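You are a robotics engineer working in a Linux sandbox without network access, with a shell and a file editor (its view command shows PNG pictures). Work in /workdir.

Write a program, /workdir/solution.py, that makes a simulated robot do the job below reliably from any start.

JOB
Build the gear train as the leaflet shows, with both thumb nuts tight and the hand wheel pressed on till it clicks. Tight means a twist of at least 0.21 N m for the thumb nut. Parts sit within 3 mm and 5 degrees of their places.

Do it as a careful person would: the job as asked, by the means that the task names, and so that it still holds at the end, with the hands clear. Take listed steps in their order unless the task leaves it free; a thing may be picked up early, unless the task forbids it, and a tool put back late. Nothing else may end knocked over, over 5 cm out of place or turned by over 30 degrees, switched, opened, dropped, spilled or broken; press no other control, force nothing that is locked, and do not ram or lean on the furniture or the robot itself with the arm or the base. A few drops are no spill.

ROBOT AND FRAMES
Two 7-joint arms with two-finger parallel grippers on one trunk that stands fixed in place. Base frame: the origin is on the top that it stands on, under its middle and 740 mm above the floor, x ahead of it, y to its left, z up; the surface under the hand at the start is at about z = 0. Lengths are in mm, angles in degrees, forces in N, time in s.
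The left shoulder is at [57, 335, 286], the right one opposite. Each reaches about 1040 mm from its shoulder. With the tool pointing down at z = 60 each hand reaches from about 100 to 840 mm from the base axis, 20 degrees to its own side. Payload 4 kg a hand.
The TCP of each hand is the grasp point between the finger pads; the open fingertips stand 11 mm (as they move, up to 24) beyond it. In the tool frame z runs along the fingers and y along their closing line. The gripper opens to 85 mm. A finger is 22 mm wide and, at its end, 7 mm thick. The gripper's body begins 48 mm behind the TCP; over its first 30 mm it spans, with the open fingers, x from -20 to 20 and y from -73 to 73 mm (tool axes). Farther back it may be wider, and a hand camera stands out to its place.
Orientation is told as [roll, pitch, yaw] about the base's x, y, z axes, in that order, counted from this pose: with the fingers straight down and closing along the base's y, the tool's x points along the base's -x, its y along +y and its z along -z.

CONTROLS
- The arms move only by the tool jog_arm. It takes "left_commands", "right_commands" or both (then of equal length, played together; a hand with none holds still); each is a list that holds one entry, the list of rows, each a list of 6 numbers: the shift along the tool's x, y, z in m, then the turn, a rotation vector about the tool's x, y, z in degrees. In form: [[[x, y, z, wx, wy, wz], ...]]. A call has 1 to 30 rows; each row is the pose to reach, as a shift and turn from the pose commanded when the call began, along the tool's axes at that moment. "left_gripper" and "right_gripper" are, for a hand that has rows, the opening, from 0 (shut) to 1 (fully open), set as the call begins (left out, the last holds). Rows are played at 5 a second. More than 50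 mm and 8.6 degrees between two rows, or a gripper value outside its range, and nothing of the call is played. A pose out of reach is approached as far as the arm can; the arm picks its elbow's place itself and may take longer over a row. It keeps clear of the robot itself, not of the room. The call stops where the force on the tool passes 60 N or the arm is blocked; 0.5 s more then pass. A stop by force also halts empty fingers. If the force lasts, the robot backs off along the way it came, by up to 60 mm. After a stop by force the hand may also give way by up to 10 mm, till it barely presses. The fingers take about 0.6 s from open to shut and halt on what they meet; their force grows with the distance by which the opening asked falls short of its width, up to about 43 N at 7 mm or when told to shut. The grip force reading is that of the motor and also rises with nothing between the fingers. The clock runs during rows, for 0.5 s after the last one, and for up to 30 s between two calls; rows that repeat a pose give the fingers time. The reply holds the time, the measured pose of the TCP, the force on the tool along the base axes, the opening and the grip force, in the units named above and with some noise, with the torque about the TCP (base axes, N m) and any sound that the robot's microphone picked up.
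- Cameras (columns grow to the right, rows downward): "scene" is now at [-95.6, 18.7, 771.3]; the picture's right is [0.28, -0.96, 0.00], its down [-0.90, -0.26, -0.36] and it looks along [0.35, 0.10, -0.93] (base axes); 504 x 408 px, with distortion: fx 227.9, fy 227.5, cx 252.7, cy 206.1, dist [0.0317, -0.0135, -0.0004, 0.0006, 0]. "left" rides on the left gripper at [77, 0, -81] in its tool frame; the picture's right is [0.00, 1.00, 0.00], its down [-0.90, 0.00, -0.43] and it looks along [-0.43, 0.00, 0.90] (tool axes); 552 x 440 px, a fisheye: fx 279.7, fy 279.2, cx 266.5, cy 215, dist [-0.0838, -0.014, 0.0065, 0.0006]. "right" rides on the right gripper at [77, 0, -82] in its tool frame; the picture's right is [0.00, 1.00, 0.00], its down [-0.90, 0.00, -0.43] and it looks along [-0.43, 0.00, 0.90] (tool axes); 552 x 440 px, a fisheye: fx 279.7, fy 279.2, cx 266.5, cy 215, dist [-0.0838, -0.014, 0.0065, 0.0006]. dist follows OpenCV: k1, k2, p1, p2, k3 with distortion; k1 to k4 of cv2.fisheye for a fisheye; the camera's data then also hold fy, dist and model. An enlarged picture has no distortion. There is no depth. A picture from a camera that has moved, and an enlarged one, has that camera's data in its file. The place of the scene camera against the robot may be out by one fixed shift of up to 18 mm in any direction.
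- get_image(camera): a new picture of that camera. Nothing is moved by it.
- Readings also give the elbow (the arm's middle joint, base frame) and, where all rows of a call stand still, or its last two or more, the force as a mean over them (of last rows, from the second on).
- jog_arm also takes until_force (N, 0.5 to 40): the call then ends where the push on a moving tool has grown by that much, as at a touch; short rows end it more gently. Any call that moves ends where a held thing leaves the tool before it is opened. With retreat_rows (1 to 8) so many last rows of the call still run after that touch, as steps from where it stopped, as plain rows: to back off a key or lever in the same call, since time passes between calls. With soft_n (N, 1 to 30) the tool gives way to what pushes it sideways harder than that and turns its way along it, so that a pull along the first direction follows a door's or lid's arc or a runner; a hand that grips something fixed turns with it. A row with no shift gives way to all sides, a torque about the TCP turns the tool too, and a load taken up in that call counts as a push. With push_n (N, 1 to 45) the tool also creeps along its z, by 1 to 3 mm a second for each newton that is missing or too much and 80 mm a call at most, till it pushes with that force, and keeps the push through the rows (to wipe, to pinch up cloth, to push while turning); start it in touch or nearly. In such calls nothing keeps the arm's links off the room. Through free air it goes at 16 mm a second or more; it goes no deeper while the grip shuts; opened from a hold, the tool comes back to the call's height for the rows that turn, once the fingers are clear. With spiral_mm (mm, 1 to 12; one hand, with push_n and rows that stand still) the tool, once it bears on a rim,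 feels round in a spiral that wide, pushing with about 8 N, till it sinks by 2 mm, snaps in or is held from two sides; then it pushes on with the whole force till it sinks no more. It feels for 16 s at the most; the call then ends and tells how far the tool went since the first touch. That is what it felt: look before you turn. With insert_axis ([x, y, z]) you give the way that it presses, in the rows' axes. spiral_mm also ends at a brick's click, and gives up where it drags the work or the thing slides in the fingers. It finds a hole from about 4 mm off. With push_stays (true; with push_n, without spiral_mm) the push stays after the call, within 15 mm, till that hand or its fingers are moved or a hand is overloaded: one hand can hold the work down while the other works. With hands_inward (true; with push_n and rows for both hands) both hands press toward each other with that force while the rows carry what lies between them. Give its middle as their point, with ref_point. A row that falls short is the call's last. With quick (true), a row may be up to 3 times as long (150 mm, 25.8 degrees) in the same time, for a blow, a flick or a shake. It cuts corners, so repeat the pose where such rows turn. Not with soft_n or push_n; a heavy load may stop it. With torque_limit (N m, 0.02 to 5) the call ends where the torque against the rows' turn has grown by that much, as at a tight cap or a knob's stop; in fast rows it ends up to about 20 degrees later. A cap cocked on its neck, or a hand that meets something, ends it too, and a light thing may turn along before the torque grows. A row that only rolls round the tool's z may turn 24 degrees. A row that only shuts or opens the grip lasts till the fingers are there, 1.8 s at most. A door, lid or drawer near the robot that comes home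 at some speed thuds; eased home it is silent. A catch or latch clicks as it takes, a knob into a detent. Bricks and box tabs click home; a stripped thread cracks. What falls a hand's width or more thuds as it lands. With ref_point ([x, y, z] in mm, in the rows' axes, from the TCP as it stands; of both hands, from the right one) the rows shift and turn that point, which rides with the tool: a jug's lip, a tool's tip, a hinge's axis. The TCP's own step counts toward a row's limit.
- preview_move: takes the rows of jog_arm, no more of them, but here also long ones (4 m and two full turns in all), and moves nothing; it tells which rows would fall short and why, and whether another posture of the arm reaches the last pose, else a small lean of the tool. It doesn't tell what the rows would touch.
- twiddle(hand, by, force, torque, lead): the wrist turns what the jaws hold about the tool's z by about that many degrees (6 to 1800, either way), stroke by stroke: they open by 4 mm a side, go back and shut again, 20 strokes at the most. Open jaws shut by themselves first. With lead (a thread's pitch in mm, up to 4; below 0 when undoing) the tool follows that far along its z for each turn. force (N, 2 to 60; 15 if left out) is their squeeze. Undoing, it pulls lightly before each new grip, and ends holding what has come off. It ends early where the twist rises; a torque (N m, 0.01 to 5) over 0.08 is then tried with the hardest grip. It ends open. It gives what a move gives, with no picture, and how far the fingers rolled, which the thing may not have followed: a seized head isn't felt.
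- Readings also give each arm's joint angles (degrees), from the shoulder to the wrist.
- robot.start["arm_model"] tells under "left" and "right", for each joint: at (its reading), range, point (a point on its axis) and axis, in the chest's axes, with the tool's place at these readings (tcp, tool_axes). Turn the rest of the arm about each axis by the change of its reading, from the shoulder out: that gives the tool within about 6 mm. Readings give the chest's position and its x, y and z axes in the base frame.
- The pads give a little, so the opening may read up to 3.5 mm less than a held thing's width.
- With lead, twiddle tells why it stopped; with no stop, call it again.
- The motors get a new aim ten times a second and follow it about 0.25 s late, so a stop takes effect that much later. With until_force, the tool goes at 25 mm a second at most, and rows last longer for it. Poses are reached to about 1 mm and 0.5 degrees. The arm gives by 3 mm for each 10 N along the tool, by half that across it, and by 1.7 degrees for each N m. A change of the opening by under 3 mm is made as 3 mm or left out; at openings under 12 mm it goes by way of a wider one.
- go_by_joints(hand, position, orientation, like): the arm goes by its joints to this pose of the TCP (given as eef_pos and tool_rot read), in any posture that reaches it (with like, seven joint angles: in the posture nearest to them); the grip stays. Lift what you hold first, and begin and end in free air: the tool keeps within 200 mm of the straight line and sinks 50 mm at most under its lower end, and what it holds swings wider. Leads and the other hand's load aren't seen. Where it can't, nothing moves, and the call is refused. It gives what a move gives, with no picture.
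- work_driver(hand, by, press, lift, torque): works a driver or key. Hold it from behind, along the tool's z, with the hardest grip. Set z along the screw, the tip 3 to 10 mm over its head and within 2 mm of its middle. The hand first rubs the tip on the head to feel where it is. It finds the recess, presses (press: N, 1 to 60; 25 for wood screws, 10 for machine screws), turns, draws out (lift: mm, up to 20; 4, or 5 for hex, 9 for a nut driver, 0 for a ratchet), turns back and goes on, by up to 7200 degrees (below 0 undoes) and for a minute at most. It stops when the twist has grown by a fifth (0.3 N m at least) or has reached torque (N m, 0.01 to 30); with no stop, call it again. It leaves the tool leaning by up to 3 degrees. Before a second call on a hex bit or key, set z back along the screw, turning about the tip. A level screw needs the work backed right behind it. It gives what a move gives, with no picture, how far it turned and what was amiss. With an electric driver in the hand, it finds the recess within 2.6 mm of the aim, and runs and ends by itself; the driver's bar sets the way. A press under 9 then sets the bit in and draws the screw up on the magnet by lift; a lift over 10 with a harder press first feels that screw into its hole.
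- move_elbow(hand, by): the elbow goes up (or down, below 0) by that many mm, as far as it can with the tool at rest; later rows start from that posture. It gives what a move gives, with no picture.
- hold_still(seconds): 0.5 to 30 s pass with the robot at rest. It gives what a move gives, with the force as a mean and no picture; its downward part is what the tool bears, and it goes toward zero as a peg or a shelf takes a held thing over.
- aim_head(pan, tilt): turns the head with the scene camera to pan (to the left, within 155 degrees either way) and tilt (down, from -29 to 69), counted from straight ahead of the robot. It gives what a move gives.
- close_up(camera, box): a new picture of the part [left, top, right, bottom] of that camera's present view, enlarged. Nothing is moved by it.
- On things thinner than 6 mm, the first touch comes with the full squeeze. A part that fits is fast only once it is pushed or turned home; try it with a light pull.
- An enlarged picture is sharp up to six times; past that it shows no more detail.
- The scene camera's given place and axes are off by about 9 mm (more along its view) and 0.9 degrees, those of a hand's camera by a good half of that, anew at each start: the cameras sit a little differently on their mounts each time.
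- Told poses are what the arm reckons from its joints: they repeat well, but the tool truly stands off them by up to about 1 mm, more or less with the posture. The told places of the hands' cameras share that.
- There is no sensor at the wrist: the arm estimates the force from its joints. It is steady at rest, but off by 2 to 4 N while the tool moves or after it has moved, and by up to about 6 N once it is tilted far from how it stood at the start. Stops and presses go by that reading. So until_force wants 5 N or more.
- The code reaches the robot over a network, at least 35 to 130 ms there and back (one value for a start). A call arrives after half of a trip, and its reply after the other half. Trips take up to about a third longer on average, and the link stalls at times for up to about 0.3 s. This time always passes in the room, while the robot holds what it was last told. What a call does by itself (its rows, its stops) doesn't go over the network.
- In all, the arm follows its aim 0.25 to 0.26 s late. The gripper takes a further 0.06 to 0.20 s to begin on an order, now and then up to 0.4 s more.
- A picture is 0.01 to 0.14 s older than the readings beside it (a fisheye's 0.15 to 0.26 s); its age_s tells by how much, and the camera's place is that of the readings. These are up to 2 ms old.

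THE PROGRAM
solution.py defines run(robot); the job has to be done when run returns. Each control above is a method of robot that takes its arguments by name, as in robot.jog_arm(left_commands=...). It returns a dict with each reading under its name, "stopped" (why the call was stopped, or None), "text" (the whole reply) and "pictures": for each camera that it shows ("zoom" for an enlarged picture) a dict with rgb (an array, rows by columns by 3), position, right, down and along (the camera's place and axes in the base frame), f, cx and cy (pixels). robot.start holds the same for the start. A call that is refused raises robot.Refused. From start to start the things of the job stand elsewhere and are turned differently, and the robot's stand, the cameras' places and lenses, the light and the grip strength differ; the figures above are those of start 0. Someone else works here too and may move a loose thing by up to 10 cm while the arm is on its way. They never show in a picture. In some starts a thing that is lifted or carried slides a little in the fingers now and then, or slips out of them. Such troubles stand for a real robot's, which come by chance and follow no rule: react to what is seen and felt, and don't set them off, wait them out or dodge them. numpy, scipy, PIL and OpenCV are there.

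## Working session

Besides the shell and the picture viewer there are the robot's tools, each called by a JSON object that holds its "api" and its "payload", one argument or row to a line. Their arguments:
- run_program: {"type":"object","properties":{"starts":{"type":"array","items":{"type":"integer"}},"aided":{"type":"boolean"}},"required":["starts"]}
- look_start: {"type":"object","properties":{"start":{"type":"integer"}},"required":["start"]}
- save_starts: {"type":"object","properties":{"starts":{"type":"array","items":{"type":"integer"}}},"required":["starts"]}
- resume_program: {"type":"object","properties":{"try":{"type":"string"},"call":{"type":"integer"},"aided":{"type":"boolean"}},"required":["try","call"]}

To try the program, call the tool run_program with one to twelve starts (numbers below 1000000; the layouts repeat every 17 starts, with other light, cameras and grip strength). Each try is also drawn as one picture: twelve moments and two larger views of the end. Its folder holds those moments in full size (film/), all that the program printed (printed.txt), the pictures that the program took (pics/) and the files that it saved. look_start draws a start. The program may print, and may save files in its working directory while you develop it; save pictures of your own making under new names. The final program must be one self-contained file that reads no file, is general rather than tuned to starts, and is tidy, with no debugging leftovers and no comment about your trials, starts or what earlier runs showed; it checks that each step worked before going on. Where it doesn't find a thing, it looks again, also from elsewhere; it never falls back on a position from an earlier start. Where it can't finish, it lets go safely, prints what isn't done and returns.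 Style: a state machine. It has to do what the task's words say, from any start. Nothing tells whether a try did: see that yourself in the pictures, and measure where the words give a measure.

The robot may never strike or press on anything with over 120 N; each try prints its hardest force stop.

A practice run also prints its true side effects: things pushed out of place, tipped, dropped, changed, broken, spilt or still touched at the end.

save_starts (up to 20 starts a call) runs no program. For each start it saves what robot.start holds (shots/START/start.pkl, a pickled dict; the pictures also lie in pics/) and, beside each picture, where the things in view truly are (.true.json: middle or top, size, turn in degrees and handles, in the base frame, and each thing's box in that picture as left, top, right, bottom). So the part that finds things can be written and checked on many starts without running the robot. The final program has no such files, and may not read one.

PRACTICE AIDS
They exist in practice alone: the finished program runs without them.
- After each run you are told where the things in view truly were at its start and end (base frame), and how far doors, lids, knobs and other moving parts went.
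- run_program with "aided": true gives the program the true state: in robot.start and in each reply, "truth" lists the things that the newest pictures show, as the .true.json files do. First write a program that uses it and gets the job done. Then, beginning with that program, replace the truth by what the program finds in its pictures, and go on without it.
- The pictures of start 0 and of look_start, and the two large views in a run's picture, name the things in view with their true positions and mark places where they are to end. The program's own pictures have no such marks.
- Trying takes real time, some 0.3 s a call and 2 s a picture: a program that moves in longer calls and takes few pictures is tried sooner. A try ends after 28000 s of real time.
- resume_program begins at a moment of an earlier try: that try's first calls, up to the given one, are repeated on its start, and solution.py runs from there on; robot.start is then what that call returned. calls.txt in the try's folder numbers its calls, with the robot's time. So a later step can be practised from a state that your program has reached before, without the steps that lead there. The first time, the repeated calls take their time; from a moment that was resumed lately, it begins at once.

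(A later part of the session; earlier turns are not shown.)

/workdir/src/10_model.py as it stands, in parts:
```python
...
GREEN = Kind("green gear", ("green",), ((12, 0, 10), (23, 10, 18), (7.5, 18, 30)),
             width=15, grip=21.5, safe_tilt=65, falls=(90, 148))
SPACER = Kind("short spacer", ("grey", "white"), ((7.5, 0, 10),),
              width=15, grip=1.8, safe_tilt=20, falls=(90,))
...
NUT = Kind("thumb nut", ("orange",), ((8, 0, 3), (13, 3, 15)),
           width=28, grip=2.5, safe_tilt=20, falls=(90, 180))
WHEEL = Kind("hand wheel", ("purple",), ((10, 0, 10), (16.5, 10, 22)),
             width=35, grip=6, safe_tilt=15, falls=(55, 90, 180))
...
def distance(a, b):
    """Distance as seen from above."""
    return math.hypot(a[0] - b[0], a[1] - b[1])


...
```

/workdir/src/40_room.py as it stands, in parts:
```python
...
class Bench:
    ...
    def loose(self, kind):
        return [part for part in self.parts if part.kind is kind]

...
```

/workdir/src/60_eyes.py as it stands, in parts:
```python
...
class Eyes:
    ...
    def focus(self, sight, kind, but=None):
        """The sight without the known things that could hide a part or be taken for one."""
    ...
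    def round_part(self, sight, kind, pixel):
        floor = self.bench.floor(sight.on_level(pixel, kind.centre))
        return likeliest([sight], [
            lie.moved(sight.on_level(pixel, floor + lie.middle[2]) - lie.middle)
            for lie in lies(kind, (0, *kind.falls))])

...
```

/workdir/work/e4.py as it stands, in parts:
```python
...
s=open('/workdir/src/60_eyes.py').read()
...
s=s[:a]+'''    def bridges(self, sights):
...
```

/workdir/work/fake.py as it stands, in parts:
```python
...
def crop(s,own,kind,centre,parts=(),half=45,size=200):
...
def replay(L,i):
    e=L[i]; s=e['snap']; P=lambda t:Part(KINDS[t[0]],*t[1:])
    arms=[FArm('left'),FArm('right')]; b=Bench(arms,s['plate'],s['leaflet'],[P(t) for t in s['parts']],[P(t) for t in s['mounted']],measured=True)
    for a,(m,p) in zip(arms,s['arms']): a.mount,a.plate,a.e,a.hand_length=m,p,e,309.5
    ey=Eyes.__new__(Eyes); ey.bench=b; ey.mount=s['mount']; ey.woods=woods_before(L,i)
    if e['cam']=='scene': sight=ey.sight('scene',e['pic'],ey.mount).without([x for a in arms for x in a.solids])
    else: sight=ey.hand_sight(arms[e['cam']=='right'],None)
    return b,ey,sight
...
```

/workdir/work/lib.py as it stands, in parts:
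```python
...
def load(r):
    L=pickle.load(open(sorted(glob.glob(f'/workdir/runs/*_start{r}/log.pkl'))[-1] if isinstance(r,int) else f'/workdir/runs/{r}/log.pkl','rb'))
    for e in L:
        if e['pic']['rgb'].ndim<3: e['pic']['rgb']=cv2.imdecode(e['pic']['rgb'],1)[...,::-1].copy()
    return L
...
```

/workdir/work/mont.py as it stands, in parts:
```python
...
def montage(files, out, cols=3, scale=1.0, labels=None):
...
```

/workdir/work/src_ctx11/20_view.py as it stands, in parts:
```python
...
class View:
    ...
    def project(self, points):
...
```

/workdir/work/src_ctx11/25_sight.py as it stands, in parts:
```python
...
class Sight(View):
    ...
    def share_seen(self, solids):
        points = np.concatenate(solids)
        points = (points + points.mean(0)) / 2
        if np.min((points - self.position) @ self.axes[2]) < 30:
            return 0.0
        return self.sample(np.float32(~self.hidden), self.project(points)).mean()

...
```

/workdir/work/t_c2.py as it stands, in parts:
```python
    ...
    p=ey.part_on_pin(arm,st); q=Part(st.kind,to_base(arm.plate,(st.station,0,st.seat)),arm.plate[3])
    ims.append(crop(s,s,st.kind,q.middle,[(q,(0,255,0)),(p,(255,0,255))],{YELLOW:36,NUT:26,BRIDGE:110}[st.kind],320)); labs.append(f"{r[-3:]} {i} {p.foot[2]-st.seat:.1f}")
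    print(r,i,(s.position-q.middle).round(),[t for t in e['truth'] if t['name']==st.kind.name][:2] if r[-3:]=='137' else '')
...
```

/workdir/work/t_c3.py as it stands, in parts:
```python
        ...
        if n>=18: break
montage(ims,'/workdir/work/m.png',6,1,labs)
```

```bash
cd /workdir/work; cat ../src/25_sight.py | sed -n 1,175p; cat > t_lost2.py <<'E'
from fake import *
C=[('042_start274',23,SPACER),('042_start275',41,NUT),('042_start280',35,WHEEL),('042_start280',62,NUT),('042_start285',24,SPACER),('042_start285',34,GREEN),('042_start285',48,NUT),('033_start197',50,WHEEL),('033_start198',53,NUT),('033_start200',58,NUT),('033_start202',21,GREEN),('033_start203',27,NUT)]
ims=[];labs=[]
for r,i,kind in C:
    L=load(r); b,ey,s=replay(L,i); after=[p[1] for p in L[i+1]['snap']['parts'] if p[0]==kind.name]
    p=[p for p in b.loose(kind) if not any(distance(p.foot,q)<25 for q in after)][0]
    own=ey.focus(s,kind,but=p); n=ey.round_part(own,kind,own.project(p.middle))
    print(r,i,kind.name,'share',round(own.share_seen(p.solids),2),'new',n.foot-p.foot,round(n.tilt),round(n.quality,2),round(own.share_seen(n.solids),2),'dist',round(np.linalg.norm(p.foot-s.position)))
    ims.append(crop(s,own,kind,p.middle,[(p,(0,255,0)),(n,(0,0,255))])); labs.append(f'{r[-3:]} {i}')
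montage(ims,'/workdir/work/m.png',6,1,labs)
E
python3 t_lost2.py
```

```text
# ---------------------------------------------------------------------------- outlines

WOOD_SHARES = (0.435, 0.345, 0.22)      # of red, green and blue in the table's colour
NEUTRAL = (0.24, 0.30, 0.46)
PALETTE = {     # relative to the table's colour: the three shares, least and most brightness
    "wood": ((0.333, 0.333, 0.333), 0.62, 1.5),
    "murky": ((0.333, 0.333, 0.333), 0.0, 0.42),
    "red": ((0.57, 0.19, 0.24), 0.12, 0.9),
    "orange": ((0.50, 0.30, 0.20), 0.25, 1.2),
    "yellow": ((0.41, 0.42, 0.17), 0.2, 1.3),
    "green": ((0.15, 0.49, 0.36), 0.1, 0.9),
    "blue": ((0.12, 0.23, 0.65), 0.2, 1.2),
    "purple": ((0.21, 0.17, 0.62), 0.2, 1.3),
    "black": ((0.28, 0.31, 0.41), 0.0, 0.33),
    "grey": (NEUTRAL, 0.6, 1.15),
    "white": (NEUTRAL, 1.55, 9.0),
}


def pixels_like(rgb, colour, tolerance):
    """The lit pixels that have about the hue of a colour, and their share of the picture."""
    pixels = cv2.blur(rgb, (5, 5))[::4, ::4].reshape(-1, 3).astype(float)
    total = pixels.sum(1) + 1
    gaps = np.linalg.norm(pixels / total[:, None] - np.divide(colour, sum(colour)), axis=1)
    alike = (gaps < tolerance) & (total > 110)
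    return pixels[alike], alike.mean()


def wood_colour(rgb, before=None):
    """The table's colour in a picture; as it was before, if too little of it shows.

    In a camera's first picture, whatever its cast, it is the warmest of the common colours.
    """
    if before is None:
        pixels, _ = pixels_like(rgb, WOOD_SHARES, 0.13)
        coolness = pixels[:, 2] / pixels[:, 0]
        before = np.median(pixels[coolness <= np.percentile(coolness, 35)], 0)
    for _ in range(3):
        pixels, share = pixels_like(rgb, before, 0.04)
        if share > 0.08:
            before = np.median(pixels, 0)
    return before


def holes(mask):
    """The small gaps in a mask."""
    _, labels, boxes, _ = cv2.connectedComponentsWithStats(np.uint8(~mask))
    return (boxes[:, cv2.CC_STAT_AREA] < mask.size / 50)[labels] & ~mask


def hulls(mask):
    """The convex hulls of those patches of a mask that fill most of theirs."""
    filled = np.zeros(mask.shape, np.uint8)
    for outline in cv2.findContours(np.uint8(mask), cv2.RETR_EXTERNAL, cv2.CHAIN_APPROX_SIMPLE)[0]:
        hull = cv2.convexHull(outline)
        if cv2.contourArea(outline) > cv2.contourArea(hull) / 2:
            cv2.fillConvexPoly(filled, hull, 1)
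    return filled > 0


class Sight(View):
    """A view whose pixels are sorted by colour, and of which some are hidden by known things."""

    def __init__(self, picture, mount, wood):
        super().__init__(picture, mount)
        relative = cv2.GaussianBlur(self.rgb.astype(np.float32), (0, 0), 0.8) / wood
        relative = (relative + 0.08 * np.array(NEUTRAL)).astype(np.float32)
        shares, level = relative / relative.sum(2, keepdims=True), np.log(relative.mean(2))
        self.gaps = {}
        for name, (own, least, most) in PALETTE.items():
            excess = level - np.clip(level, math.log(least + 1e-3), math.log(most))
            self.gaps[name] = np.hypot(np.linalg.norm(shares - np.float32(own), axis=2),
                                       0.2 * excess)
        self.maps = {}
        self.hidden = np.zeros(self.rgb.shape[:2], bool)

    def likeness(self, colours):
        """From 1 on these colours to -1 on the others."""
        if colours not in self.maps:
            own = np.min([self.gaps[name] for name in colours], 0)
            other = np.min([gap for name, gap in self.gaps.items() if name not in colours], 0)
            likeness = np.clip(2 * (other - own) / (other + own + 0.01), -1, 1)
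            if colours == PILLAR.colours:
                sheen = self.gaps["grey"] == other
                likeness[sheen & hulls(likeness > 0)] = 1
            if "wood" not in colours:
                likeness[holes(likeness > 0)] = 1
            self.maps[colours] = likeness
        return np.where(self.hidden, 0, self.maps[colours])

    def scale(self, point):
        """Pixels to the mm at a point."""
        return self.focal[0] / max((point - self.position) @ self.axes[2], 20.0)

    def sample(self, image, pixels):
        return map_coordinates(image, [pixels[..., 1], pixels[..., 0]], order=1)

    def cover(self, solids, margin=0.0):
        """The pixels that convex solids cover."""
        mask = np.zeros(self.rgb.shape[:2], np.uint8)
        for solid in solids:
            ahead = solid[(solid - self.position) @ self.axes[2] > 15]
            if len(ahead) > 2:
                hull = cv2.convexHull(np.int32(np.round(self.project(ahead) * 8)))
                cv2.fillConvexPoly(mask, hull, 1, shift=3)
                if margin:
                    width = min(100, round(2 * margin * self.scale(ahead.mean(0))))
                    cv2.polylines(mask, [hull], True, 1, max(1, width), shift=3)
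        return mask > 0

    def without(self, solids, margin=0.0, but=()):
        """This sight with some more things hidden, but for such colours in front of them."""
        sight, covered = copy.copy(self), self.cover(solids, margin)
        sight.hidden = self.hidden | (covered & (self.likeness(but) < 0) if but else covered)
        return sight

    def share_seen(self, solids):
        points = np.concatenate(solids)
        points = (points + points.mean(0)) / 2
        if np.min((points - self.position) @ self.axes[2]) < 30:
            return 0.0
        return self.sample(np.float32(~self.hidden), self.project(points)).mean()

    def agreement(self, colours, solids):
        """How well a patch of colour and the solids overlap, from 0 to 1, their very edge aside."""
        inside = self.cover(solids)
        width = 2 * max(1, round(0.7 * self.scale(solids[0].mean(0)))) + 1
        edge = cv2.morphologyEx(np.uint8(inside), cv2.MORPH_GRADIENT, np.ones((width, width))) > 0
        counted = self.cover(solids, 8.0) & ~edge & ~self.hidden
        inside, patch = inside[counted], self.likeness(colours)[counted] > 0
        return (inside & patch).sum() / ((inside | patch).sum() + 1)

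    def match(self, pattern, places, yaws):
        """The placement at which a pattern best shows, and how well, from -1 to 1.

        The pattern pairs colours with the points of a thing that should show them.
        """
        scores = np.zeros((len(yaws), len(places)))
        for colours, points in pattern:
            likeness = self.likeness(colours)
            for row, yaw in zip(scores, yaws):
                placed = places[:, None] + to_base((0, 0, 0, yaw), points)
                row += self.sample(likeness, self.project(placed)).mean(1) / len(pattern)
        turn, place = np.unravel_index(scores.argmax(), scores.shape)
        return np.array([*places[place], yaws[turn]]), scores.max()

    def patches(self, colours, z):
        """The middle pixel of each whole patch of these colours, and its area at a height."""
        mask = self.likeness(colours) > 0
        if colours == PILLAR.colours:       # the fringe of a hidden dark thing is no patch
            mask = self.maps[colours] > 0
        _, labels, boxes, middles = cv2.connectedComponentsWithStats(np.uint8(mask))
        cut = {0, *labels[[0, -1]].ravel(), *labels[:, [0, -1]].ravel()}
        whole = set(np.unique(labels[~self.hidden])) - cut
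        return [(pixel, area / self.scale(self.on_level(pixel, z)) ** 2)
                for label, (pixel, area) in enumerate(zip(middles, boxes[:, cv2.CC_STAT_AREA]))
                if area > 20 and label in whole]


class Trace:
    """Points along the outline of some solids, each with where that edge shows in a picture."""

    def __init__(self, sight, likeness, solids, reach):
        points = np.concatenate(solids)
        pixels = sight.project(points)
        self.sight, self.scale = sight, sight.scale(points.mean(0))
        blends, normals, first = [], [], 0
        for solid in solids:
            own = np.float32(pixels[first:first + len(solid)])
            corners = first + cv2.convexHull(own, returnPoints=False).ravel()
            sides = pixels[np.roll(corners, -1)] - pixels[corners]
            lengths = np.r_[0, np.cumsum(np.linalg.norm(sides, axis=1))]
            marks = np.arange(0, lengths[-1], max(self.scale, lengths[-1] / 200))
            side, share = np.divmod(np.interp(marks, lengths, np.arange(len(lengths))), 1)
            side = side.astype(int) % len(corners)
042_start274 23 short spacer share 0.69 new [ 0. -0.  0.] 0 0.0 0.69 dist 378
042_start275 41 thumb nut share 1.0 new [ 6.67  1.35 -0.  ] 0 0.52 1.0 dist 249
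042_start280 35 hand wheel share 1.0 new [0. 0. 0.] 0 0.02 1.0 dist 461
042_start280 62 thumb nut share 0.76 new [-0.04 -2.21  0.  ] 0 0.61 0.69 dist 286
042_start285 24 short spacer share 0.69 new [-0.74  0.95  0.  ] 0 0.99 0.63 dist 257
042_start285 34 green gear share 0.61 new [-3.64  0.83  0.  ] 0 0.91 0.49 dist 223
042_start285 48 thumb nut share 1.0 new [-1.72 -0.59 -0.  ] 0 0.46 0.97 dist 312
033_start197 50 hand wheel share 0.64 new [ 0.42 -1.55  0.  ] 0 0.98 0.55 dist 212
033_start198 53 thumb nut share 0.69 new [-0.29  0.39  0.  ] 0 0.96 0.68 dist 252
033_start200 58 thumb nut share 1.0 new [-4.05  1.5   0.  ] 0 0.39 1.0 dist 306
033_start202 21 green gear share 0.8 new [1.39 2.69 0.  ] 0 0.93 0.57 dist 234
033_start203 27 thumb nut share 0.63 new [-1.71 -0.89  0.  ] 0 1.0 0.5 dist 317
```

View /workdir/work/m.png

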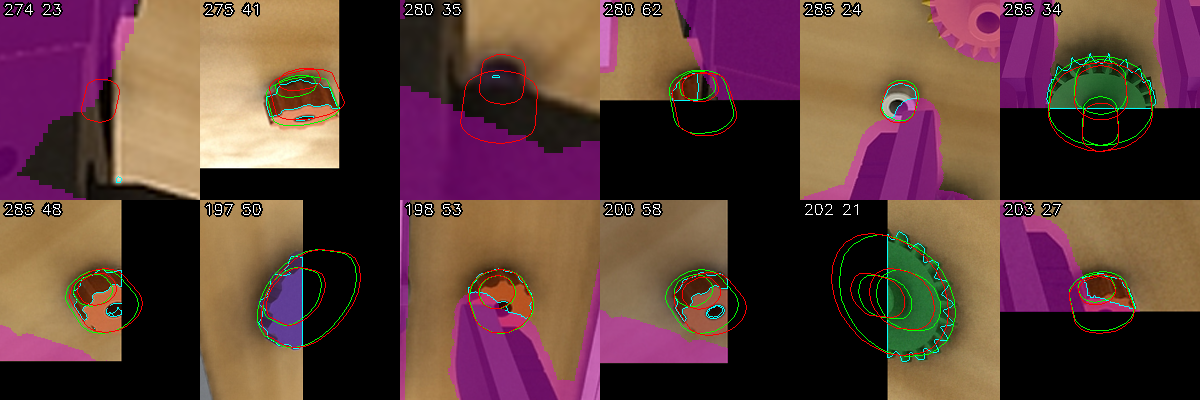

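```bash
cd /workdir; cat src/20_view.py; sed -n 175,240p src/25_sight.py; ./mk.sh final; awk 'length>100' solution.py; grep -n -i "debug\|todo\|trial\|start [0-9]\|run [0-9]\|open(\|pickle\|truth" solution.py; python3 - <<'E'
import ast,re,collections
s=open('/workdir/solution.py').read(); t=ast.parse(s)
names=set()
for n in ast.walk(t):
    if isinstance(n,(ast.FunctionDef,ast.ClassDef)): names.add(n.name)
for n in t.body:
    if isinstance(n,ast.Assign):
        for x in ast.walk(n.targets[0]):
            if isinstance(x,ast.Name): names.add(x.id)
c=collections.Counter(re.findall(r'\w+',s))
print('unused',[n for n in names if c[n]<2])
E
```

```text
# ---------------------------------------------------------------------------- pictures


class View:
    """A picture with its camera; the mount corrects the camera's told place and axes."""

    def __init__(self, picture, mount=np.zeros(6)):
        self.picture = picture
        self.rgb = picture["rgb"]
        self.focal = np.array([picture["f"], picture.get("fy", picture["f"])])
        self.centre = np.array([picture["cx"], picture["cy"]])
        u, _, vt = np.linalg.svd([picture["right"], picture["down"], picture["along"]])
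        self.told_axes = u @ vt
        self.remount(mount)

    def remount(self, mount):
        self.position = self.picture["position"] + mount[:3] @ self.told_axes
        self.axes = Rotation.from_rotvec(mount[3:], degrees=True).as_matrix().T @ self.told_axes
        return self

    def project(self, points):
        local = (np.asarray(points, float) - self.position) @ self.axes.T
        across, depth = local[..., :2], local[..., 2:]
        if self.picture.get("model") == "fisheye":
            radius = np.linalg.norm(across, axis=-1, keepdims=True) + 1e-9
            angle = np.arctan2(radius, depth)
            bent = angle * np.polyval([*self.picture["dist"][3::-1], 1.0], angle ** 2)
            return across * bent / radius * self.focal + self.centre
        return across / np.maximum(depth, 1.0) * self.focal + self.centre

    def on_level(self, pixels, z):
        """Where the rays through pixels of an enlarged picture meet a height."""
        slopes = (np.asarray(pixels, float) - self.centre) / self.focal
        rays = slopes @ self.axes[:2] + self.axes[2]
        return self.position + rays * ((z - self.position[2]) / rays[..., 2:])


def enlarge(link, name, whole, points, spread=1.5):
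    """An enlarged picture of the part of a camera's whole view that holds the points."""
    pixels = np.clip(whole.project(points), whole.centre - spread * whole.focal,
                     whole.centre + spread * whole.focal)
    size = np.array(whole.rgb.shape[1::-1])
    low, high = np.clip(pixels.min(0), 0, size - 24), np.clip(pixels.max(0), 24, size)
    box = [int(edge) for edge in (*low, *np.maximum(high, low + 24))]
    return link("close_up", camera=name, box=box)["pictures"]["zoom"]


            side = side.astype(int) % len(corners)
            blends.append(np.c_[corners[side], np.roll(corners, -1)[side], share])
            normals.append(sides[side, ::-1] * (1, -1) / np.diff(lengths)[side, None])
            first += len(solid)
        self.blends, self.normals = np.concatenate(blends), np.concatenate(normals)
        self.find_edges(likeness, sight.cover(solids), self.pixels(points), reach * self.scale)

    def pixels(self, points):
        a, b = points[self.blends[:, :2].T.astype(int)]
        return self.sight.project(a + (b - a) * self.blends[:, 2:])

    def find_edges(self, likeness, covered, outline, reach):
        steps = np.linspace(-1, 1, 41) * max(reach, 3.0)
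        profiles = self.sight.sample(likeness, outline[:, None]
                                     + steps[:, None] * self.normals[:, None])
        sums = np.cumsum(profiles, 1)
        last, rows = np.minimum(sums.argmax(1), len(steps) - 2), np.arange(len(outline))
        inner, outer = profiles[rows, last], profiles[rows, last + 1]
        offsets = steps[last] + (steps[1] - steps[0]) * inner / np.maximum(inner - outer, 1e-6)
        good = (inner > 0) & (outer < 0) & (sums[rows, last] > 2)
        good &= sums[rows, last] - sums[:, -1] > 2
        good &= self.sight.sample(np.float32(covered), outline + 2.5 * self.normals) < 0.5
        self.edges = (outline + offsets[:, None] * self.normals)[good]
        self.blends, self.normals = self.blends[good], self.normals[good]

    def misses(self, points):
        return ((self.pixels(points) - self.edges) * self.normals).sum(1) / self.scale


def fit(sights, colours, solids_at, spreads, reaches):
    """The changes, of about these spreads, that lay the solids' outline on the edges of a colour.

    Each round looks for edges within its reach. The outline may be wider or narrower all round.
    """
    likenesses = [sight.likeness(colours) for sight in sights]
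    changes = np.zeros(len(spreads))
    stiffness = np.diag(1 / np.r_[spreads, 0.7] ** 2)
    for reach in reaches:
        solids = solids_at(changes)
        traces = [Trace(sight, likeness, solids, reach)
                  for sight, likeness in zip(sights, likenesses) if sight.share_seen(solids)]

        def misses(values):
            points = np.concatenate(solids_at(values))
            return np.concatenate([[]] + [trace.misses(points) for trace in traces])

        base = misses(changes)
        slopes = [(misses(changes + nudge) - base) / 0.05 for nudge in 0.05 * np.eye(len(changes))]
        slopes = np.array([*slopes, np.ones(len(base))])
        weights = np.ones(len(base))
        for _ in range(5):
            step = -np.linalg.solve(slopes * weights @ slopes.T + stiffness,
                                    slopes * weights @ base + stiffness @ np.r_[changes, 0])
            weights = 1 / (1 + ((base + step @ slopes) / (reach / 3)) ** 2) ** 2
        changes = changes + step[:-1]
    solids_at(changes)
    return changes


2040 solution.py
unused ['__call__']
```

```bash
cd /workdir; cp solution.py work/final_v4.py; cp -r src work/src_ctx12
```

```text
(no output)
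```

{"api": "run_program", "payload": {
  "starts": [286,287,288,289,290,291,292,293,294,295,296,297],
  "aided": false
}}

```text
start 286: the program ran to its end; ended at 1140 s after 491 calls; force stops 0; side effects: none; picture: runs/043_start286/film.png
truly, at the start (base frame, mm): red gear middle [148.0, 284.0, 20.0], turned 40.0 degrees; yellow gear middle [565.0, 216.0, 20.0], turned 8.0 degrees; green gear middle [451.0, 285.0, 15.0], turned -26.0 degrees; short spacer middle [467.0, 170.0, 5.0], turned -113.0 degrees; blue pinion middle [77.0, 104.0, 32.0], turned -127.0 degrees; long pillar middle [205.0, 167.0, 21.0], turned -168.0 degrees; long pillar middle [105.0, -154.0, 21.0], turned -116.0 degrees; bearing bridge middle [361.0, 64.0, 19.0], turned -135.0 degrees; thumb nut middle [126.0, 176.0, 8.0], turned -88.0 degrees; thumb nut middle [268.0, 229.0, 8.0], turned 89.0 degrees; hand wheel middle [269.0, -77.0, 11.0], turned 170.0 degrees; leaflet middle [494.0, -91.0, 133.0], turned -134.0 degrees
truly, at the end (base frame, mm): red gear middle [339.0, 162.0, 32.0], turned -2.0 degrees; yellow gear middle [314.0, 137.0, 32.0], turned 69.0 degrees; green gear middle [288.0, 111.0, 37.0], turned 35.0 degrees; short spacer middle [288.0, 111.0, 17.0], turned -98.0 degrees; blue pinion middle [262.0, 85.0, 44.0], turned -170.0 degrees; long pillar middle [370.0, 193.0, 31.0], turned 160.0 degrees; bearing bridge middle [300.0, 123.0, 56.0], turned -135.0 degrees; thumb nut middle [231.0, 54.0, 66.0], turned -145.0 degrees; thumb nut middle [370.0, 193.0, 66.0], turned 26.0 degrees; hand wheel middle [262.0, 85.0, 77.0], turned 169.0 degrees; filament spool middle [283.0, -735.0, 33.0], turned 45.0 degrees
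truly, parts that move: cordless heat gun power switch turns from -12 (shut) to 12 (open) degrees: -12 at the start, -12 to -12 on the way, -12 at the end
thumb nut: the fingers closed to 0.0 mm

start 287: the program ran to its end; ended at 984 s after 419 calls; force stops 0; side effects: none; picture: runs/043_start287/film.png
truly, at the start (base frame, mm): red gear middle [486.0, 225.0, 20.0], turned -88.0 degrees; yellow gear middle [237.0, 183.0, 20.0], turned 30.0 degrees; green gear middle [599.0, 300.0, 15.0], turned -91.0 degrees; short spacer middle [296.0, 254.0, 5.0], turned -107.0 degrees; blue pinion middle [66.0, -150.0, 32.0], turned -94.0 degrees; long pillar middle [270.0, -132.0, 21.0], turned -97.0 degrees; long pillar middle [181.0, 141.0, 21.0], turned -37.0 degrees; bearing bridge middle [361.0, 64.0, 19.0], turned -135.0 degrees; thumb nut middle [250.0, -74.0, 8.0], turned 78.0 degrees; thumb nut middle [113.0, 32.0, 8.0], turned 52.0 degrees; hand wheel middle [372.0, -14.0, 11.0], turned -2.0 degrees; leaflet middle [501.0, -77.0, 133.0], turned -135.0 degrees; cordless heat gun power switch middle [694.0, -314.0, 195.0], turned to -12.0 degrees (shut -12.0, open 12.0); cordless heat gun middle [675.0, -355.0, 99.0], turned -115.0 degrees; pliers middle [812.0, -104.0, 18.0], turned 45.0 degrees
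truly, at the end (base frame, mm): red gear middle [339.0, 162.0, 32.0], turned -24.0 degrees; yellow gear middle [313.0, 136.0, 32.0], turned 0.0 degrees; green gear middle [288.0, 111.0, 37.0], turned -41.0 degrees; short spacer middle [288.0, 111.0, 17.0], turned -136.0 degrees; blue pinion middle [263.0, 85.0, 44.0], turned -127.0 degrees; long pillar middle [231.0, 55.0, 31.0], turned 172.0 degrees; long pillar middle [370.0, 193.0, 31.0], turned -67.0 degrees; bearing bridge middle [301.0, 124.0, 56.0], turned -135.0 degrees; thumb nut middle [370.0, 193.0, 66.0], turned 65.0 degrees; thumb nut middle [231.0, 54.0, 66.0], turned 32.0 degrees; hand wheel middle [263.0, 85.0, 77.0], turned -92.0 degrees; filament spool middle [283.0, -735.0, 33.0], turned 45.0 degrees
truly, parts that move: cordless heat gun power switch turns from -12 (shut) to 12 (open) degrees: -12 at the start, -12 to -12 on the way, -12 at the end

start 288: the program ran to its end; ended at 1052 s after 461 calls; force stops 0; side effects: none; picture: runs/043_start288/film.png
truly, at the start (base frame, mm): red gear middle [636.0, 251.0, 20.0], turned -102.0 degrees; yellow gear middle [438.0, 333.0, 20.0], turned -88.0 degrees; green gear middle [499.0, 444.0, 15.0], turned 156.0 degrees; short spacer middle [290.0, 376.0, 5.0], turned 7.0 degrees; blue pinion middle [84.0, 134.0, 32.0], turned -97.0 degrees; long pillar middle [481.0, 156.0, 21.0], turned -33.0 degrees; long pillar middle [187.0, -160.0, 21.0], turned 135.0 degrees; bearing bridge middle [361.0, 134.0, 19.0], turned -135.0 degrees; thumb nut middle [177.0, 253.0, 8.0], turned 148.0 degrees; thumb nut middle [235.0, -35.0, 8.0], turned 49.0 degrees; hand wheel middle [56.0, -108.0, 11.0], turned 80.0 degrees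; leaflet middle [485.0, -27.0, 133.0], turned -136.0 degrees; cordless heat gun power switch middle [694.0, -243.0, 195.0], turned to -12.0 degrees (shut -12.0, open 12.0)
truly, at the end (base frame, mm): red gear middle [339.0, 233.0, 32.0], turned -56.0 degrees; yellow gear middle [313.0, 207.0, 32.0], turned -43.0 degrees; green gear middle [288.0, 182.0, 37.0], turned -175.0 degrees; short spacer middle [288.0, 181.0, 17.0], turned -11.0 degrees; blue pinion middle [262.0, 156.0, 44.0], turned -145.0 degrees; long pillar middle [370.0, 264.0, 31.0], turned -111.0 degrees; bearing bridge middle [300.0, 194.0, 56.0], turned -135.0 degrees; thumb nut middle [370.0, 264.0, 66.0], turned 114.0 degrees; thumb nut middle [231.0, 125.0, 66.0], turned 36.0 degrees; hand wheel middle [262.0, 156.0, 77.0], turned -130.0 degrees; filament spool middle [283.0, -665.0, 33.0], turned 45.0 degrees
truly, parts that move: cordless heat gun power switch turns from -12 (shut) to 12 (open) degrees: -12 at the start, -12 to -12 on the way, -12 at the end

start 289: the program ran to its end; ended at 1115 s after 472 calls; force stops 0; side effects: none; picture: runs/043_start289/film.png
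truly, at the start (base frame, mm): red gear middle [150.0, 290.0, 20.0], turned -40.0 degrees; yellow gear middle [336.0, 273.0, 20.0], turned 40.0 degrees; green gear middle [461.0, 193.0, 15.0], turned 94.0 degrees; short spacer middle [235.0, 225.0, 5.0], turned -158.0 degrees; blue pinion middle [39.0, 121.0, 32.0], turned 21.0 degrees; long pillar middle [133.0, 128.0, 21.0], turned 23.0 degrees; long pillar middle [148.0, -214.0, 21.0], turned 141.0 degrees; bearing bridge middle [290.0, 64.0, 19.0], turned -135.0 degrees; thumb nut middle [170.0, -124.0, 8.0], turned -27.0 degrees; thumb nut middle [14.0, -239.0, 8.0], turned -17.0 degrees; hand wheel middle [216.0, -77.0, 11.0], turned -32.0 degrees; leaflet middle [492.0, -13.0, 133.0], turned -136.0 degrees; cordless heat gun power switch middle [623.0, -314.0, 195.0], turned to -12.0 degrees (shut -12.0, open 12.0); cordless heat gun middle [605.0, -355.0, 99.0], turned -115.0 degrees; pliers middle [741.0, -104.0, 18.0], turned 45.0 degrees
truly, at the end (base frame, mm): red gear middle [268.0, 162.0, 32.0], turned -72.0 degrees; yellow gear middle [243.0, 137.0, 32.0], turned 24.0 degrees; green gear middle [217.0, 111.0, 37.0], turned 90.0 degrees; short spacer middle [217.0, 111.0, 17.0], turned 112.0 degrees; blue pinion middle [192.0, 86.0, 44.0], turned -29.0 degrees; long pillar middle [299.0, 194.0, 31.0], turned -67.0 degrees; long pillar middle [160.0, 54.0, 31.0], turned 81.0 degrees; bearing bridge middle [231.0, 124.0, 56.0], turned -135.0 degrees; thumb nut middle [299.0, 193.0, 66.0], turned 107.0 degrees; thumb nut middle [161.0, 54.0, 66.0], turned 45.0 degrees; hand wheel middle [192.0, 86.0, 77.0], turned -92.0 degrees; filament spool middle [212.0, -735.0, 33.0], turned 45.0 degrees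; build plate middle [404.0, -588.0, 20.0], turned 45.0 degrees
truly, parts that move: cordless heat gun power switch turns from -12 (shut) to 12 (open) degrees: -12 at the start, -12 to -12 on the way, -12 at the end

start 290: the program ran to its end; ended at 1124 s after 482 calls; force stops 0; side effects: none; picture: runs/043_start290/film.png
truly, at the start (base frame, mm): red gear middle [496.0, 290.0, 20.0], turned -148.0 degrees; yellow gear middle [187.0, 225.0, 20.0], turned 69.0 degrees; green gear middle [424.0, 358.0, 15.0], turned 123.0 degrees; short spacer middle [582.0, 302.0, 5.0], turned 52.0 degrees; blue pinion middle [376.0, -7.0, 32.0], turned -30.0 degrees; long pillar middle [167.0, -178.0, 21.0], turned 56.0 degrees; long pillar middle [135.0, 141.0, 21.0], turned -15.0 degrees; bearing bridge middle [361.0, 64.0, 19.0], turned -135.0 degrees; thumb nut middle [217.0, -140.0, 8.0], turned 106.0 degrees; thumb nut middle [42.0, 65.0, 8.0], turned -146.0 degrees; hand wheel middle [262.0, -93.0, 11.0], turned -70.0 degrees; leaflet middle [504.0, -63.0, 133.0], turned -135.0 degrees; cordless heat gun power switch middle [694.0, -314.0, 195.0], turned to -12.0 degrees (shut -12.0, open 12.0); cordless heat gun middle [675.0, -355.0, 99.0], turned -115.0 degrees
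truly, at the end (base frame, mm): red gear middle [339.0, 162.0, 32.0], turned -107.0 degrees; yellow gear middle [313.0, 137.0, 32.0], turned 21.0 degrees; green gear middle [288.0, 111.0, 37.0], turned 169.0 degrees; short spacer middle [288.0, 111.0, 17.0], turned 98.0 degrees; blue pinion middle [262.0, 86.0, 44.0], turned -78.0 degrees; long pillar middle [231.0, 54.0, 31.0], turned -5.0 degrees; long pillar middle [370.0, 193.0, 31.0], turned -44.0 degrees; bearing bridge middle [301.0, 123.0, 56.0], turned -135.0 degrees; thumb nut middle [231.0, 54.0, 66.0], turned 48.0 degrees; thumb nut middle [370.0, 193.0, 66.0], turned 165.0 degrees; hand wheel middle [262.0, 86.0, 77.0], turned -115.0 degrees; filament spool middle [283.0, -735.0, 33.0], turned 45.0 degrees
truly, parts that move: cordless heat gun power switch turns from -12 (shut) to 12 (open) degrees: -12 at the start, -12 to -12 on the way, -12 at the end

start 291: the program ran to its end; ended at 1110 s after 499 calls; force stops 0; side effects: none; picture: runs/043_start291/film.png
truly, at the start (base frame, mm): red gear middle [514.0, 227.0, 20.0], turned -25.0 degrees; yellow gear middle [401.0, 408.0, 20.0], turned -168.0 degrees; green gear middle [157.0, 196.0, 15.0], turned -157.0 degrees; short spacer middle [314.0, 353.0, 5.0], turned 136.0 degrees; blue pinion middle [245.0, 154.0, 32.0], turned 101.0 degrees; long pillar middle [89.0, -19.0, 21.0], turned -178.0 degrees; long pillar middle [113.0, 118.0, 21.0], turned 18.0 degrees; bearing bridge middle [325.0, 28.0, 19.0], turned -135.0 degrees; thumb nut middle [212.0, -99.0, 8.0], turned 50.0 degrees; thumb nut middle [308.0, -58.0, 8.0], turned -179.0 degrees; hand wheel middle [171.0, -191.0, 11.0], turned 143.0 degrees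; leaflet middle [465.0, -104.0, 133.0], turned -133.0 degrees; cordless heat gun power switch middle [659.0, -350.0, 195.0], turned to -12.0 degrees (shut -12.0, open 12.0)
truly, at the end (base frame, mm): red gear middle [304.0, 127.0, 32.0], turned 34.0 degrees; yellow gear middle [278.0, 101.0, 32.0], turned 35.0 degrees; green gear middle [253.0, 76.0, 37.0], turned 173.0 degrees; short spacer middle [253.0, 76.0, 17.0], turned 93.0 degrees; blue pinion middle [227.0, 50.0, 44.0], turned 57.0 degrees; long pillar middle [196.0, 20.0, 31.0], turned 116.0 degrees; long pillar middle [335.0, 158.0, 31.0], turned -26.0 degrees; bearing bridge middle [266.0, 88.0, 56.0], turned -135.0 degrees; thumb nut middle [334.0, 158.0, 66.0], turned 164.0 degrees; thumb nut middle [196.0, 19.0, 66.0], turned -101.0 degrees; hand wheel middle [227.0, 50.0, 77.0], turned 83.0 degrees; filament spool middle [247.0, -771.0, 33.0], turned 45.0 degrees; build plate middle [439.0, -623.0, 20.0], turned 45.0 degrees
truly, parts that move: cordless heat gun power switch turns from -12 (shut) to 12 (open) degrees: -12 at the start, -12 to -12 on the way, -12 at the end

start 292: the program ran to its end; ended at 1293 s after 556 calls; force stops 0; side effects: none; picture: runs/043_start292/film.png
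truly, at the start (base frame, mm): red gear middle [329.0, 368.0, 20.0], turned -55.0 degrees; yellow gear middle [243.0, 577.0, 20.0], turned -163.0 degrees; green gear middle [226.0, 460.0, 15.0], turned -154.0 degrees; short spacer middle [138.0, 327.0, 5.0], turned -103.0 degrees; blue pinion middle [373.0, 96.0, 32.0], turned -89.0 degrees; long pillar middle [354.0, 305.0, 21.0], turned -85.0 degrees; long pillar middle [357.0, 140.0, 21.0], turned -163.0 degrees; bearing bridge middle [310.0, 200.0, 19.0], turned -90.0 degrees; thumb nut middle [48.0, 201.0, 8.0], turned -26.0 degrees; thumb nut middle [322.0, 6.0, 8.0], turned -162.0 degrees; hand wheel middle [171.0, -153.0, 11.0], turned -86.0 degrees; leaflet middle [510.0, 215.0, 133.0], turned -89.0 degrees; pliers middle [747.0, 401.0, 18.0], turned 90.0 degrees
truly, at the end (base frame, mm): red gear middle [225.0, 254.0, 32.0], turned -92.0 degrees; yellow gear middle [225.0, 218.0, 32.0], turned 131.0 degrees; green gear middle [225.0, 182.0, 37.0], turned 82.0 degrees; short spacer middle [225.0, 182.0, 17.0], turned 46.0 degrees; blue pinion middle [225.0, 146.0, 44.0], turned -57.0 degrees; long pillar middle [225.0, 299.0, 31.0], turned -25.0 degrees; long pillar middle [225.0, 102.0, 31.0], turned 121.0 degrees; bearing bridge middle [224.0, 201.0, 56.0], turned -90.0 degrees; thumb nut middle [225.0, 298.0, 66.0], turned -163.0 degrees; thumb nut middle [225.0, 102.0, 66.0], turned -137.0 degrees; hand wheel middle [225.0, 146.0, 77.0], turned -90.0 degrees; stepper driver middle [104.0, -770.0, 16.0], turned -90.0 degrees; stepper driver middle [156.0, -795.0, 16.0], turned 90.0 degrees; fan bridge middle [222.0, -805.0, 24.0], turned -90.0 degrees; stepper driver middle [104.0, -820.0, 16.0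], turned 90.0 degrees; stepper driver middle [156.0, -845.0, 16.0], turned -90.0 degrees
truly, parts that move: cordless heat gun power switch turns from -12 (shut) to 12 (open) degrees: -12 at the start, -12 to -12 on the way, -12 at the end

start 293: the program ran to its end; ended at 1017 s after 434 calls; force stops 0; side effects: none; picture: runs/043_start293/film.png
truly, at the start (base frame, mm): red gear middle [162.0, -274.0, 20.0], turned -42.0 degrees; yellow gear middle [89.0, 84.0, 20.0], turned -88.0 degrees; green gear middle [197.0, -17.0, 15.0], turned 115.0 degrees; short spacer middle [26.0, -138.0, 5.0], turned 18.0 degrees; blue pinion middle [181.0, -183.0, 32.0], turned -146.0 degrees; long pillar middle [518.0, -190.0, 21.0], turned -30.0 degrees; long pillar middle [342.0, -377.0, 21.0], turned 58.0 degrees; bearing bridge middle [361.0, -134.0, 19.0], turned -45.0 degrees; thumb nut middle [451.0, -156.0, 8.0], turned -128.0 degrees; thumb nut middle [411.0, -451.0, 8.0], turned 109.0 degrees; hand wheel middle [579.0, -322.0, 11.0], turned 165.0 degrees; leaflet middle [501.0, 6.0, 133.0], turned -45.0 degrees; cordless heat gun power switch middle [738.0, 199.0, 195.0], turned to -12.0 degrees (shut -12.0, open 12.0)
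truly, at the end (base frame, mm): red gear middle [262.0, -156.0, 32.0], turned -65.0 degrees; yellow gear middle [288.0, -181.0, 32.0], turned 139.0 degrees; green gear middle [313.0, -207.0, 37.0], turned 161.0 degrees; short spacer middle [314.0, -207.0, 17.0], turned 82.0 degrees; blue pinion middle [339.0, -233.0, 44.0], turned -116.0 degrees; long pillar middle [370.0, -264.0, 31.0], turned 46.0 degrees; long pillar middle [231.0, -125.0, 31.0], turned -156.0 degrees; bearing bridge middle [300.0, -194.0, 56.0], turned -45.0 degrees; thumb nut middle [231.0, -125.0, 66.0], turned -48.0 degrees; thumb nut middle [370.0, -264.0, 66.0], turned 59.0 degrees; hand wheel middle [339.0, -233.0, 77.0], turned 121.0 degrees
truly, parts that move: cordless heat gun power switch turns from -12 (shut) to 12 (open) degrees: -12 at the start, -12 to -12 on the way, -12 at the end
red gear: it has slipped out of the fingers

start 294: the program ran to its end; ended at 994 s after 416 calls; force stops 0; side effects: none; picture: runs/043_start294/film.png
truly, at the start (base frame, mm): red gear middle [225.0, 259.0, 20.0], turned 138.0 degrees; yellow gear middle [111.0, 8.0, 20.0], turned -75.0 degrees; green gear middle [180.0, 93.0, 15.0], turned 11.0 degrees; short spacer middle [188.0, -6.0, 5.0], turned 22.0 degrees; blue pinion middle [494.0, -470.0, 32.0], turned 149.0 degrees; long pillar middle [461.0, -84.0, 21.0], turned 92.0 degrees; long pillar middle [526.0, -210.0, 21.0], turned -161.0 degrees; bearing bridge middle [361.0, -64.0, 19.0], turned -45.0 degrees; thumb nut middle [497.0, -135.0, 8.0], turned 6.0 degrees; thumb nut middle [289.0, -270.0, 8.0], turned -140.0 degrees; hand wheel middle [246.0, -221.0, 11.0], turned 92.0 degrees; leaflet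 middle [540.0, 28.0, 133.0], turned -44.0 degrees; cordless heat gun power switch middle [738.0, 270.0, 195.0], turned to -12.0 degrees (shut -12.0, open 12.0); cordless heat gun middle [779.0, 251.0, 99.0], turned -25.0 degrees; pliers middle [528.0, 388.0, 18.0], turned 135.0 degrees
truly, at the end (base frame, mm): red gear middle [262.0, -85.0, 32.0], turned -157.0 degrees; yellow gear middle [288.0, -111.0, 32.0], turned -145.0 degrees; green gear middle [313.0, -136.0, 37.0], turned -100.0 degrees; short spacer middle [313.0, -137.0, 17.0], turned 36.0 degrees; blue pinion middle [339.0, -162.0, 44.0], turned 122.0 degrees; long pillar middle [232.0, -55.0, 31.0], turned -25.0 degrees; long pillar middle [370.0, -193.0, 31.0], turned 139.0 degrees; bearing bridge middle [301.0, -125.0, 56.0], turned -45.0 degrees; thumb nut middle [370.0, -193.0, 66.0], turned 59.0 degrees; thumb nut middle [231.0, -54.0, 66.0], turned -123.0 degrees; hand wheel middle [339.0, -162.0, 77.0], turned 123.0 degrees
truly, parts that move: cordless heat gun power switch turns from -12 (shut) to 12 (open) degrees: -12 at the start, -12 to -12 on the way, -12 at the end

start 295: the program ran to its end; ended at 1004 s after 448 calls; force stops 0; side effects: none; picture: runs/043_start295/film.png
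truly, at the start (base frame, mm): red gear middle [170.0, 12.0, 20.0], turned -139.0 degrees; yellow gear middle [136.0, 109.0, 20.0], turned -8.0 degrees; green gear middle [112.0, -138.0, 15.0], turned 133.0 degrees; short spacer middle [295.0, 3.0, 5.0], turned 40.0 degrees; blue pinion middle [419.0, -112.0, 32.0], turned 53.0 degrees; long pillar middle [287.0, -352.0, 21.0], turned 14.0 degrees; long pillar middle [502.0, -244.0, 21.0], turned 163.0 degrees; bearing bridge middle [361.0, -134.0, 19.0], turned -45.0 degrees; thumb nut middle [376.0, -324.0, 8.0], turned -39.0 degrees; thumb nut middle [198.0, -261.0, 8.0], turned -158.0 degrees; hand wheel middle [445.0, -514.0, 11.0], turned 26.0 degrees; leaflet middle [501.0, 6.0, 133.0], turned -45.0 degrees; cordless heat gun power switch middle [738.0, 199.0, 195.0], turned to -12.0 degrees (shut -12.0, open 12.0)
truly, at the end (base frame, mm): red gear middle [262.0, -156.0, 32.0], turned -111.0 degrees; yellow gear middle [288.0, -181.0, 32.0], turned -127.0 degrees; green gear middle [313.0, -207.0, 37.0], turned -170.0 degrees; short spacer middle [313.0, -207.0, 17.0], turned 112.0 degrees; blue pinion middle [339.0, -233.0, 44.0], turned 83.0 degrees; long pillar middle [232.0, -125.0, 31.0], turned 56.0 degrees; long pillar middle [370.0, -264.0, 31.0], turned 109.0 degrees; bearing bridge middle [300.0, -194.0, 56.0], turned -45.0 degrees; thumb nut middle [370.0, -264.0, 66.0], turned -26.0 degrees; thumb nut middle [231.0, -125.0, 66.0], turned -136.0 degrees; hand wheel middle [339.0, -233.0, 77.0], turned 12.0 degrees
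truly, parts that move: cordless heat gun power switch turns from -12 (shut) to 12 (open) degrees: -12 at the start, -12 to -12 on the way, -12 at the end

start 296: the program ran to its end; ended at 1123 s after 482 calls; force stops 0; side effects: none; picture: runs/043_start296/film.png
truly, at the start (base frame, mm): red gear middle [462.0, 255.0, 20.0], turned -41.0 degrees; yellow gear middle [167.0, 189.0, 20.0], turned -60.0 degrees; green gear middle [321.0, 301.0, 15.0], turned -167.0 degrees; short spacer middle [576.0, 302.0, 5.0], turned -73.0 degrees; blue pinion middle [2.0, -109.0, 32.0], turned -71.0 degrees; long pillar middle [227.0, -84.0, 21.0], turned 13.0 degrees; long pillar middle [381.0, 2.0, 21.0], turned -177.0 degrees; bearing bridge middle [361.0, 64.0, 19.0], turned -135.0 degrees; thumb nut middle [233.0, 228.0, 8.0], turned -50.0 degrees; thumb nut middle [111.0, 112.0, 8.0], turned -78.0 degrees; hand wheel middle [209.0, -179.0, 11.0], turned -114.0 degrees; leaflet middle [508.0, -68.0, 133.0], turned -134.0 degrees
truly, at the end (base frame, mm): red gear middle [338.0, 162.0, 32.0], turned 23.0 degrees; yellow gear middle [313.0, 137.0, 32.0], turned -92.0 degrees; green gear middle [288.0, 111.0, 37.0], turned 178.0 degrees; short spacer middle [288.0, 111.0, 17.0], turned -15.0 degrees; long pillar middle [231.0, 55.0, 31.0], turned -47.0 degrees; long pillar middle [370.0, 193.0, 31.0], turned -132.0 degrees; bearing bridge middle [300.0, 123.0, 56.0], turned -135.0 degrees; thumb nut middle [370.0, 193.0, 66.0], turned -132.0 degrees; thumb nut middle [231.0, 54.0, 66.0], turned -122.0 degrees; hand wheel middle [262.0, 86.0, 77.0], turned -174.0 degrees; filament spool middle [283.0, -735.0, 33.0], turned 45.0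 degrees
truly, parts that move: cordless heat gun power switch turns from -12 (shut) to 12 (open) degrees: -12 at the start, -12 to -12 on the way, -12 at the end
thumb nut: the fingers closed to 0.0 mm

start 297: the program ran to its end; ended at 1080 s after 471 calls; force stops 0; side effects: none; picture: runs/043_start297/film.png
truly, at the start (base frame, mm): red gear middle [467.0, 246.0, 20.0], turned -90.0 degrees; yellow gear middle [352.0, 276.0, 20.0], turned 71.0 degrees; green gear middle [164.0, 104.0, 15.0], turned 132.0 degrees; short spacer middle [649.0, 197.0, 5.0], turned 16.0 degrees; blue pinion middle [208.0, 150.0, 32.0], turned -31.0 degrees; long pillar middle [26.0, -81.0, 21.0], turned 120.0 degrees; long pillar middle [131.0, 26.0, 21.0], turned -67.0 degrees; bearing bridge middle [361.0, 64.0, 19.0], turned -135.0 degrees; thumb nut middle [241.0, -138.0, 8.0], turned -116.0 degrees; thumb nut middle [290.0, -89.0, 8.0], turned -94.0 degrees; hand wheel middle [30.0, -206.0, 11.0], turned 131.0 degrees; leaflet middle [506.0, -79.0, 133.0], turned -136.0 degrees; cordless heat gun power switch middle [694.0, -314.0, 195.0], turned to -12.0 degrees (shut -12.0, open 12.0); cordless heat gun middle [675.0, -355.0, 99.0], turned -115.0 degrees
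truly, at the end (base frame, mm): red gear middle [339.0, 162.0, 32.0], turned -24.0 degrees; yellow gear middle [313.0, 137.0, 32.0], turned 35.0 degrees; green gear middle [288.0, 111.0, 37.0], turned 106.0 degrees; short spacer middle [288.0, 111.0, 17.0], turned 52.0 degrees; blue pinion middle [262.0, 86.0, 44.0], turned -59.0 degrees; long pillar middle [370.0, 193.0, 31.0], turned -80.0 degrees; bearing bridge middle [301.0, 123.0, 56.0], turned -135.0 degrees; thumb nut middle [231.0, 54.0, 66.0], turned 165.0 degrees; thumb nut middle [370.0, 193.0, 66.0], turned -159.0 degrees; hand wheel middle [262.0, 86.0, 77.0], turned -154.0 degrees; filament spool middle [283.0, -735.0, 33.0], turned 45.0 degrees
truly, parts that move: cordless heat gun power switch turns from -12 (shut) to 12 (open) degrees: -12 at the start, -12 to -12 on the way, -12 at the end
```

```bash
cd /workdir; cat work/plain.py; ls runs/043_start286 runs/043_start286/film; ls runs/043_start286/pics | tail -5; python3 -c "
import cv2;print(cv2.imread('runs/043_start286/film.png').shape)"; for s in $(seq 286 297); do echo -n "$s: "; cat runs/043_start$s/printed.txt 2>/dev/null | tr '\n' '|'; echo; done
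```

```text
from fake import *
import json
def pic(run,n):
    f=glob.glob(f'/workdir/runs/{run}/pics/{n}*.json')[0] if '_' in n else glob.glob(f'/workdir/runs/{run}/pics/{n}_*.json')[0]
    d=json.load(open(f)); d['rgb']=cv2.imread(f[:-4]+'png')[...,::-1].copy()
    for k in('position','right','down','along'): d[k]=np.array(d[k],float)
    return d
CAM=np.array([[0,1,0],[-0.9026,0,-0.4305],[-0.4305,0,0.9026]])
class PArm:
    def __init__(s,side): s.side=side; s.mount=np.zeros(6); s.plate=None; s.opening=85
    def at(s,p,opening=85):
        s.p=p; s.opening=opening; s.axes=np.array([p['right'],p['down'],p['along']]).T@CAM; s.position=p['position']-s.axes@(77,0,-81); return s
    def picture(s,points): return s.p
def eyes_of(r,plate):
    ey=Eyes.__new__(Eyes); ey.bench=Bench([],np.array(plate,float)); ey.woods={c:wood_colour(pic(r,'000_'+c)['rgb']) for c in('left','right','scene')}; return ey
runs/043_start286:
calls.txt
film
film.png
pics
printed.txt
solution.py

runs/043_start286/film:
00_0s.png
01_35s.png
02_73s.png
03_101s.png
04_153s.png
05_223s.png
06_314s.png
07_435s.png
08_611s.png
09_823s.png
10_1003s.png
11_1140s.png
512_zoom.png
516_zoom.json
516_zoom.png
538_zoom.json
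538_zoom.png
(1000, 1280, 3)
286: thumb nut: the fingers closed to 0.0 mm|
287: 
288: 
289: 
290: 
291: 
292: 
293: red gear: it has slipped out of the fingers|
294: 
295: 
296: thumb nut: the fingers closed to 0.0 mm|
297: 
```

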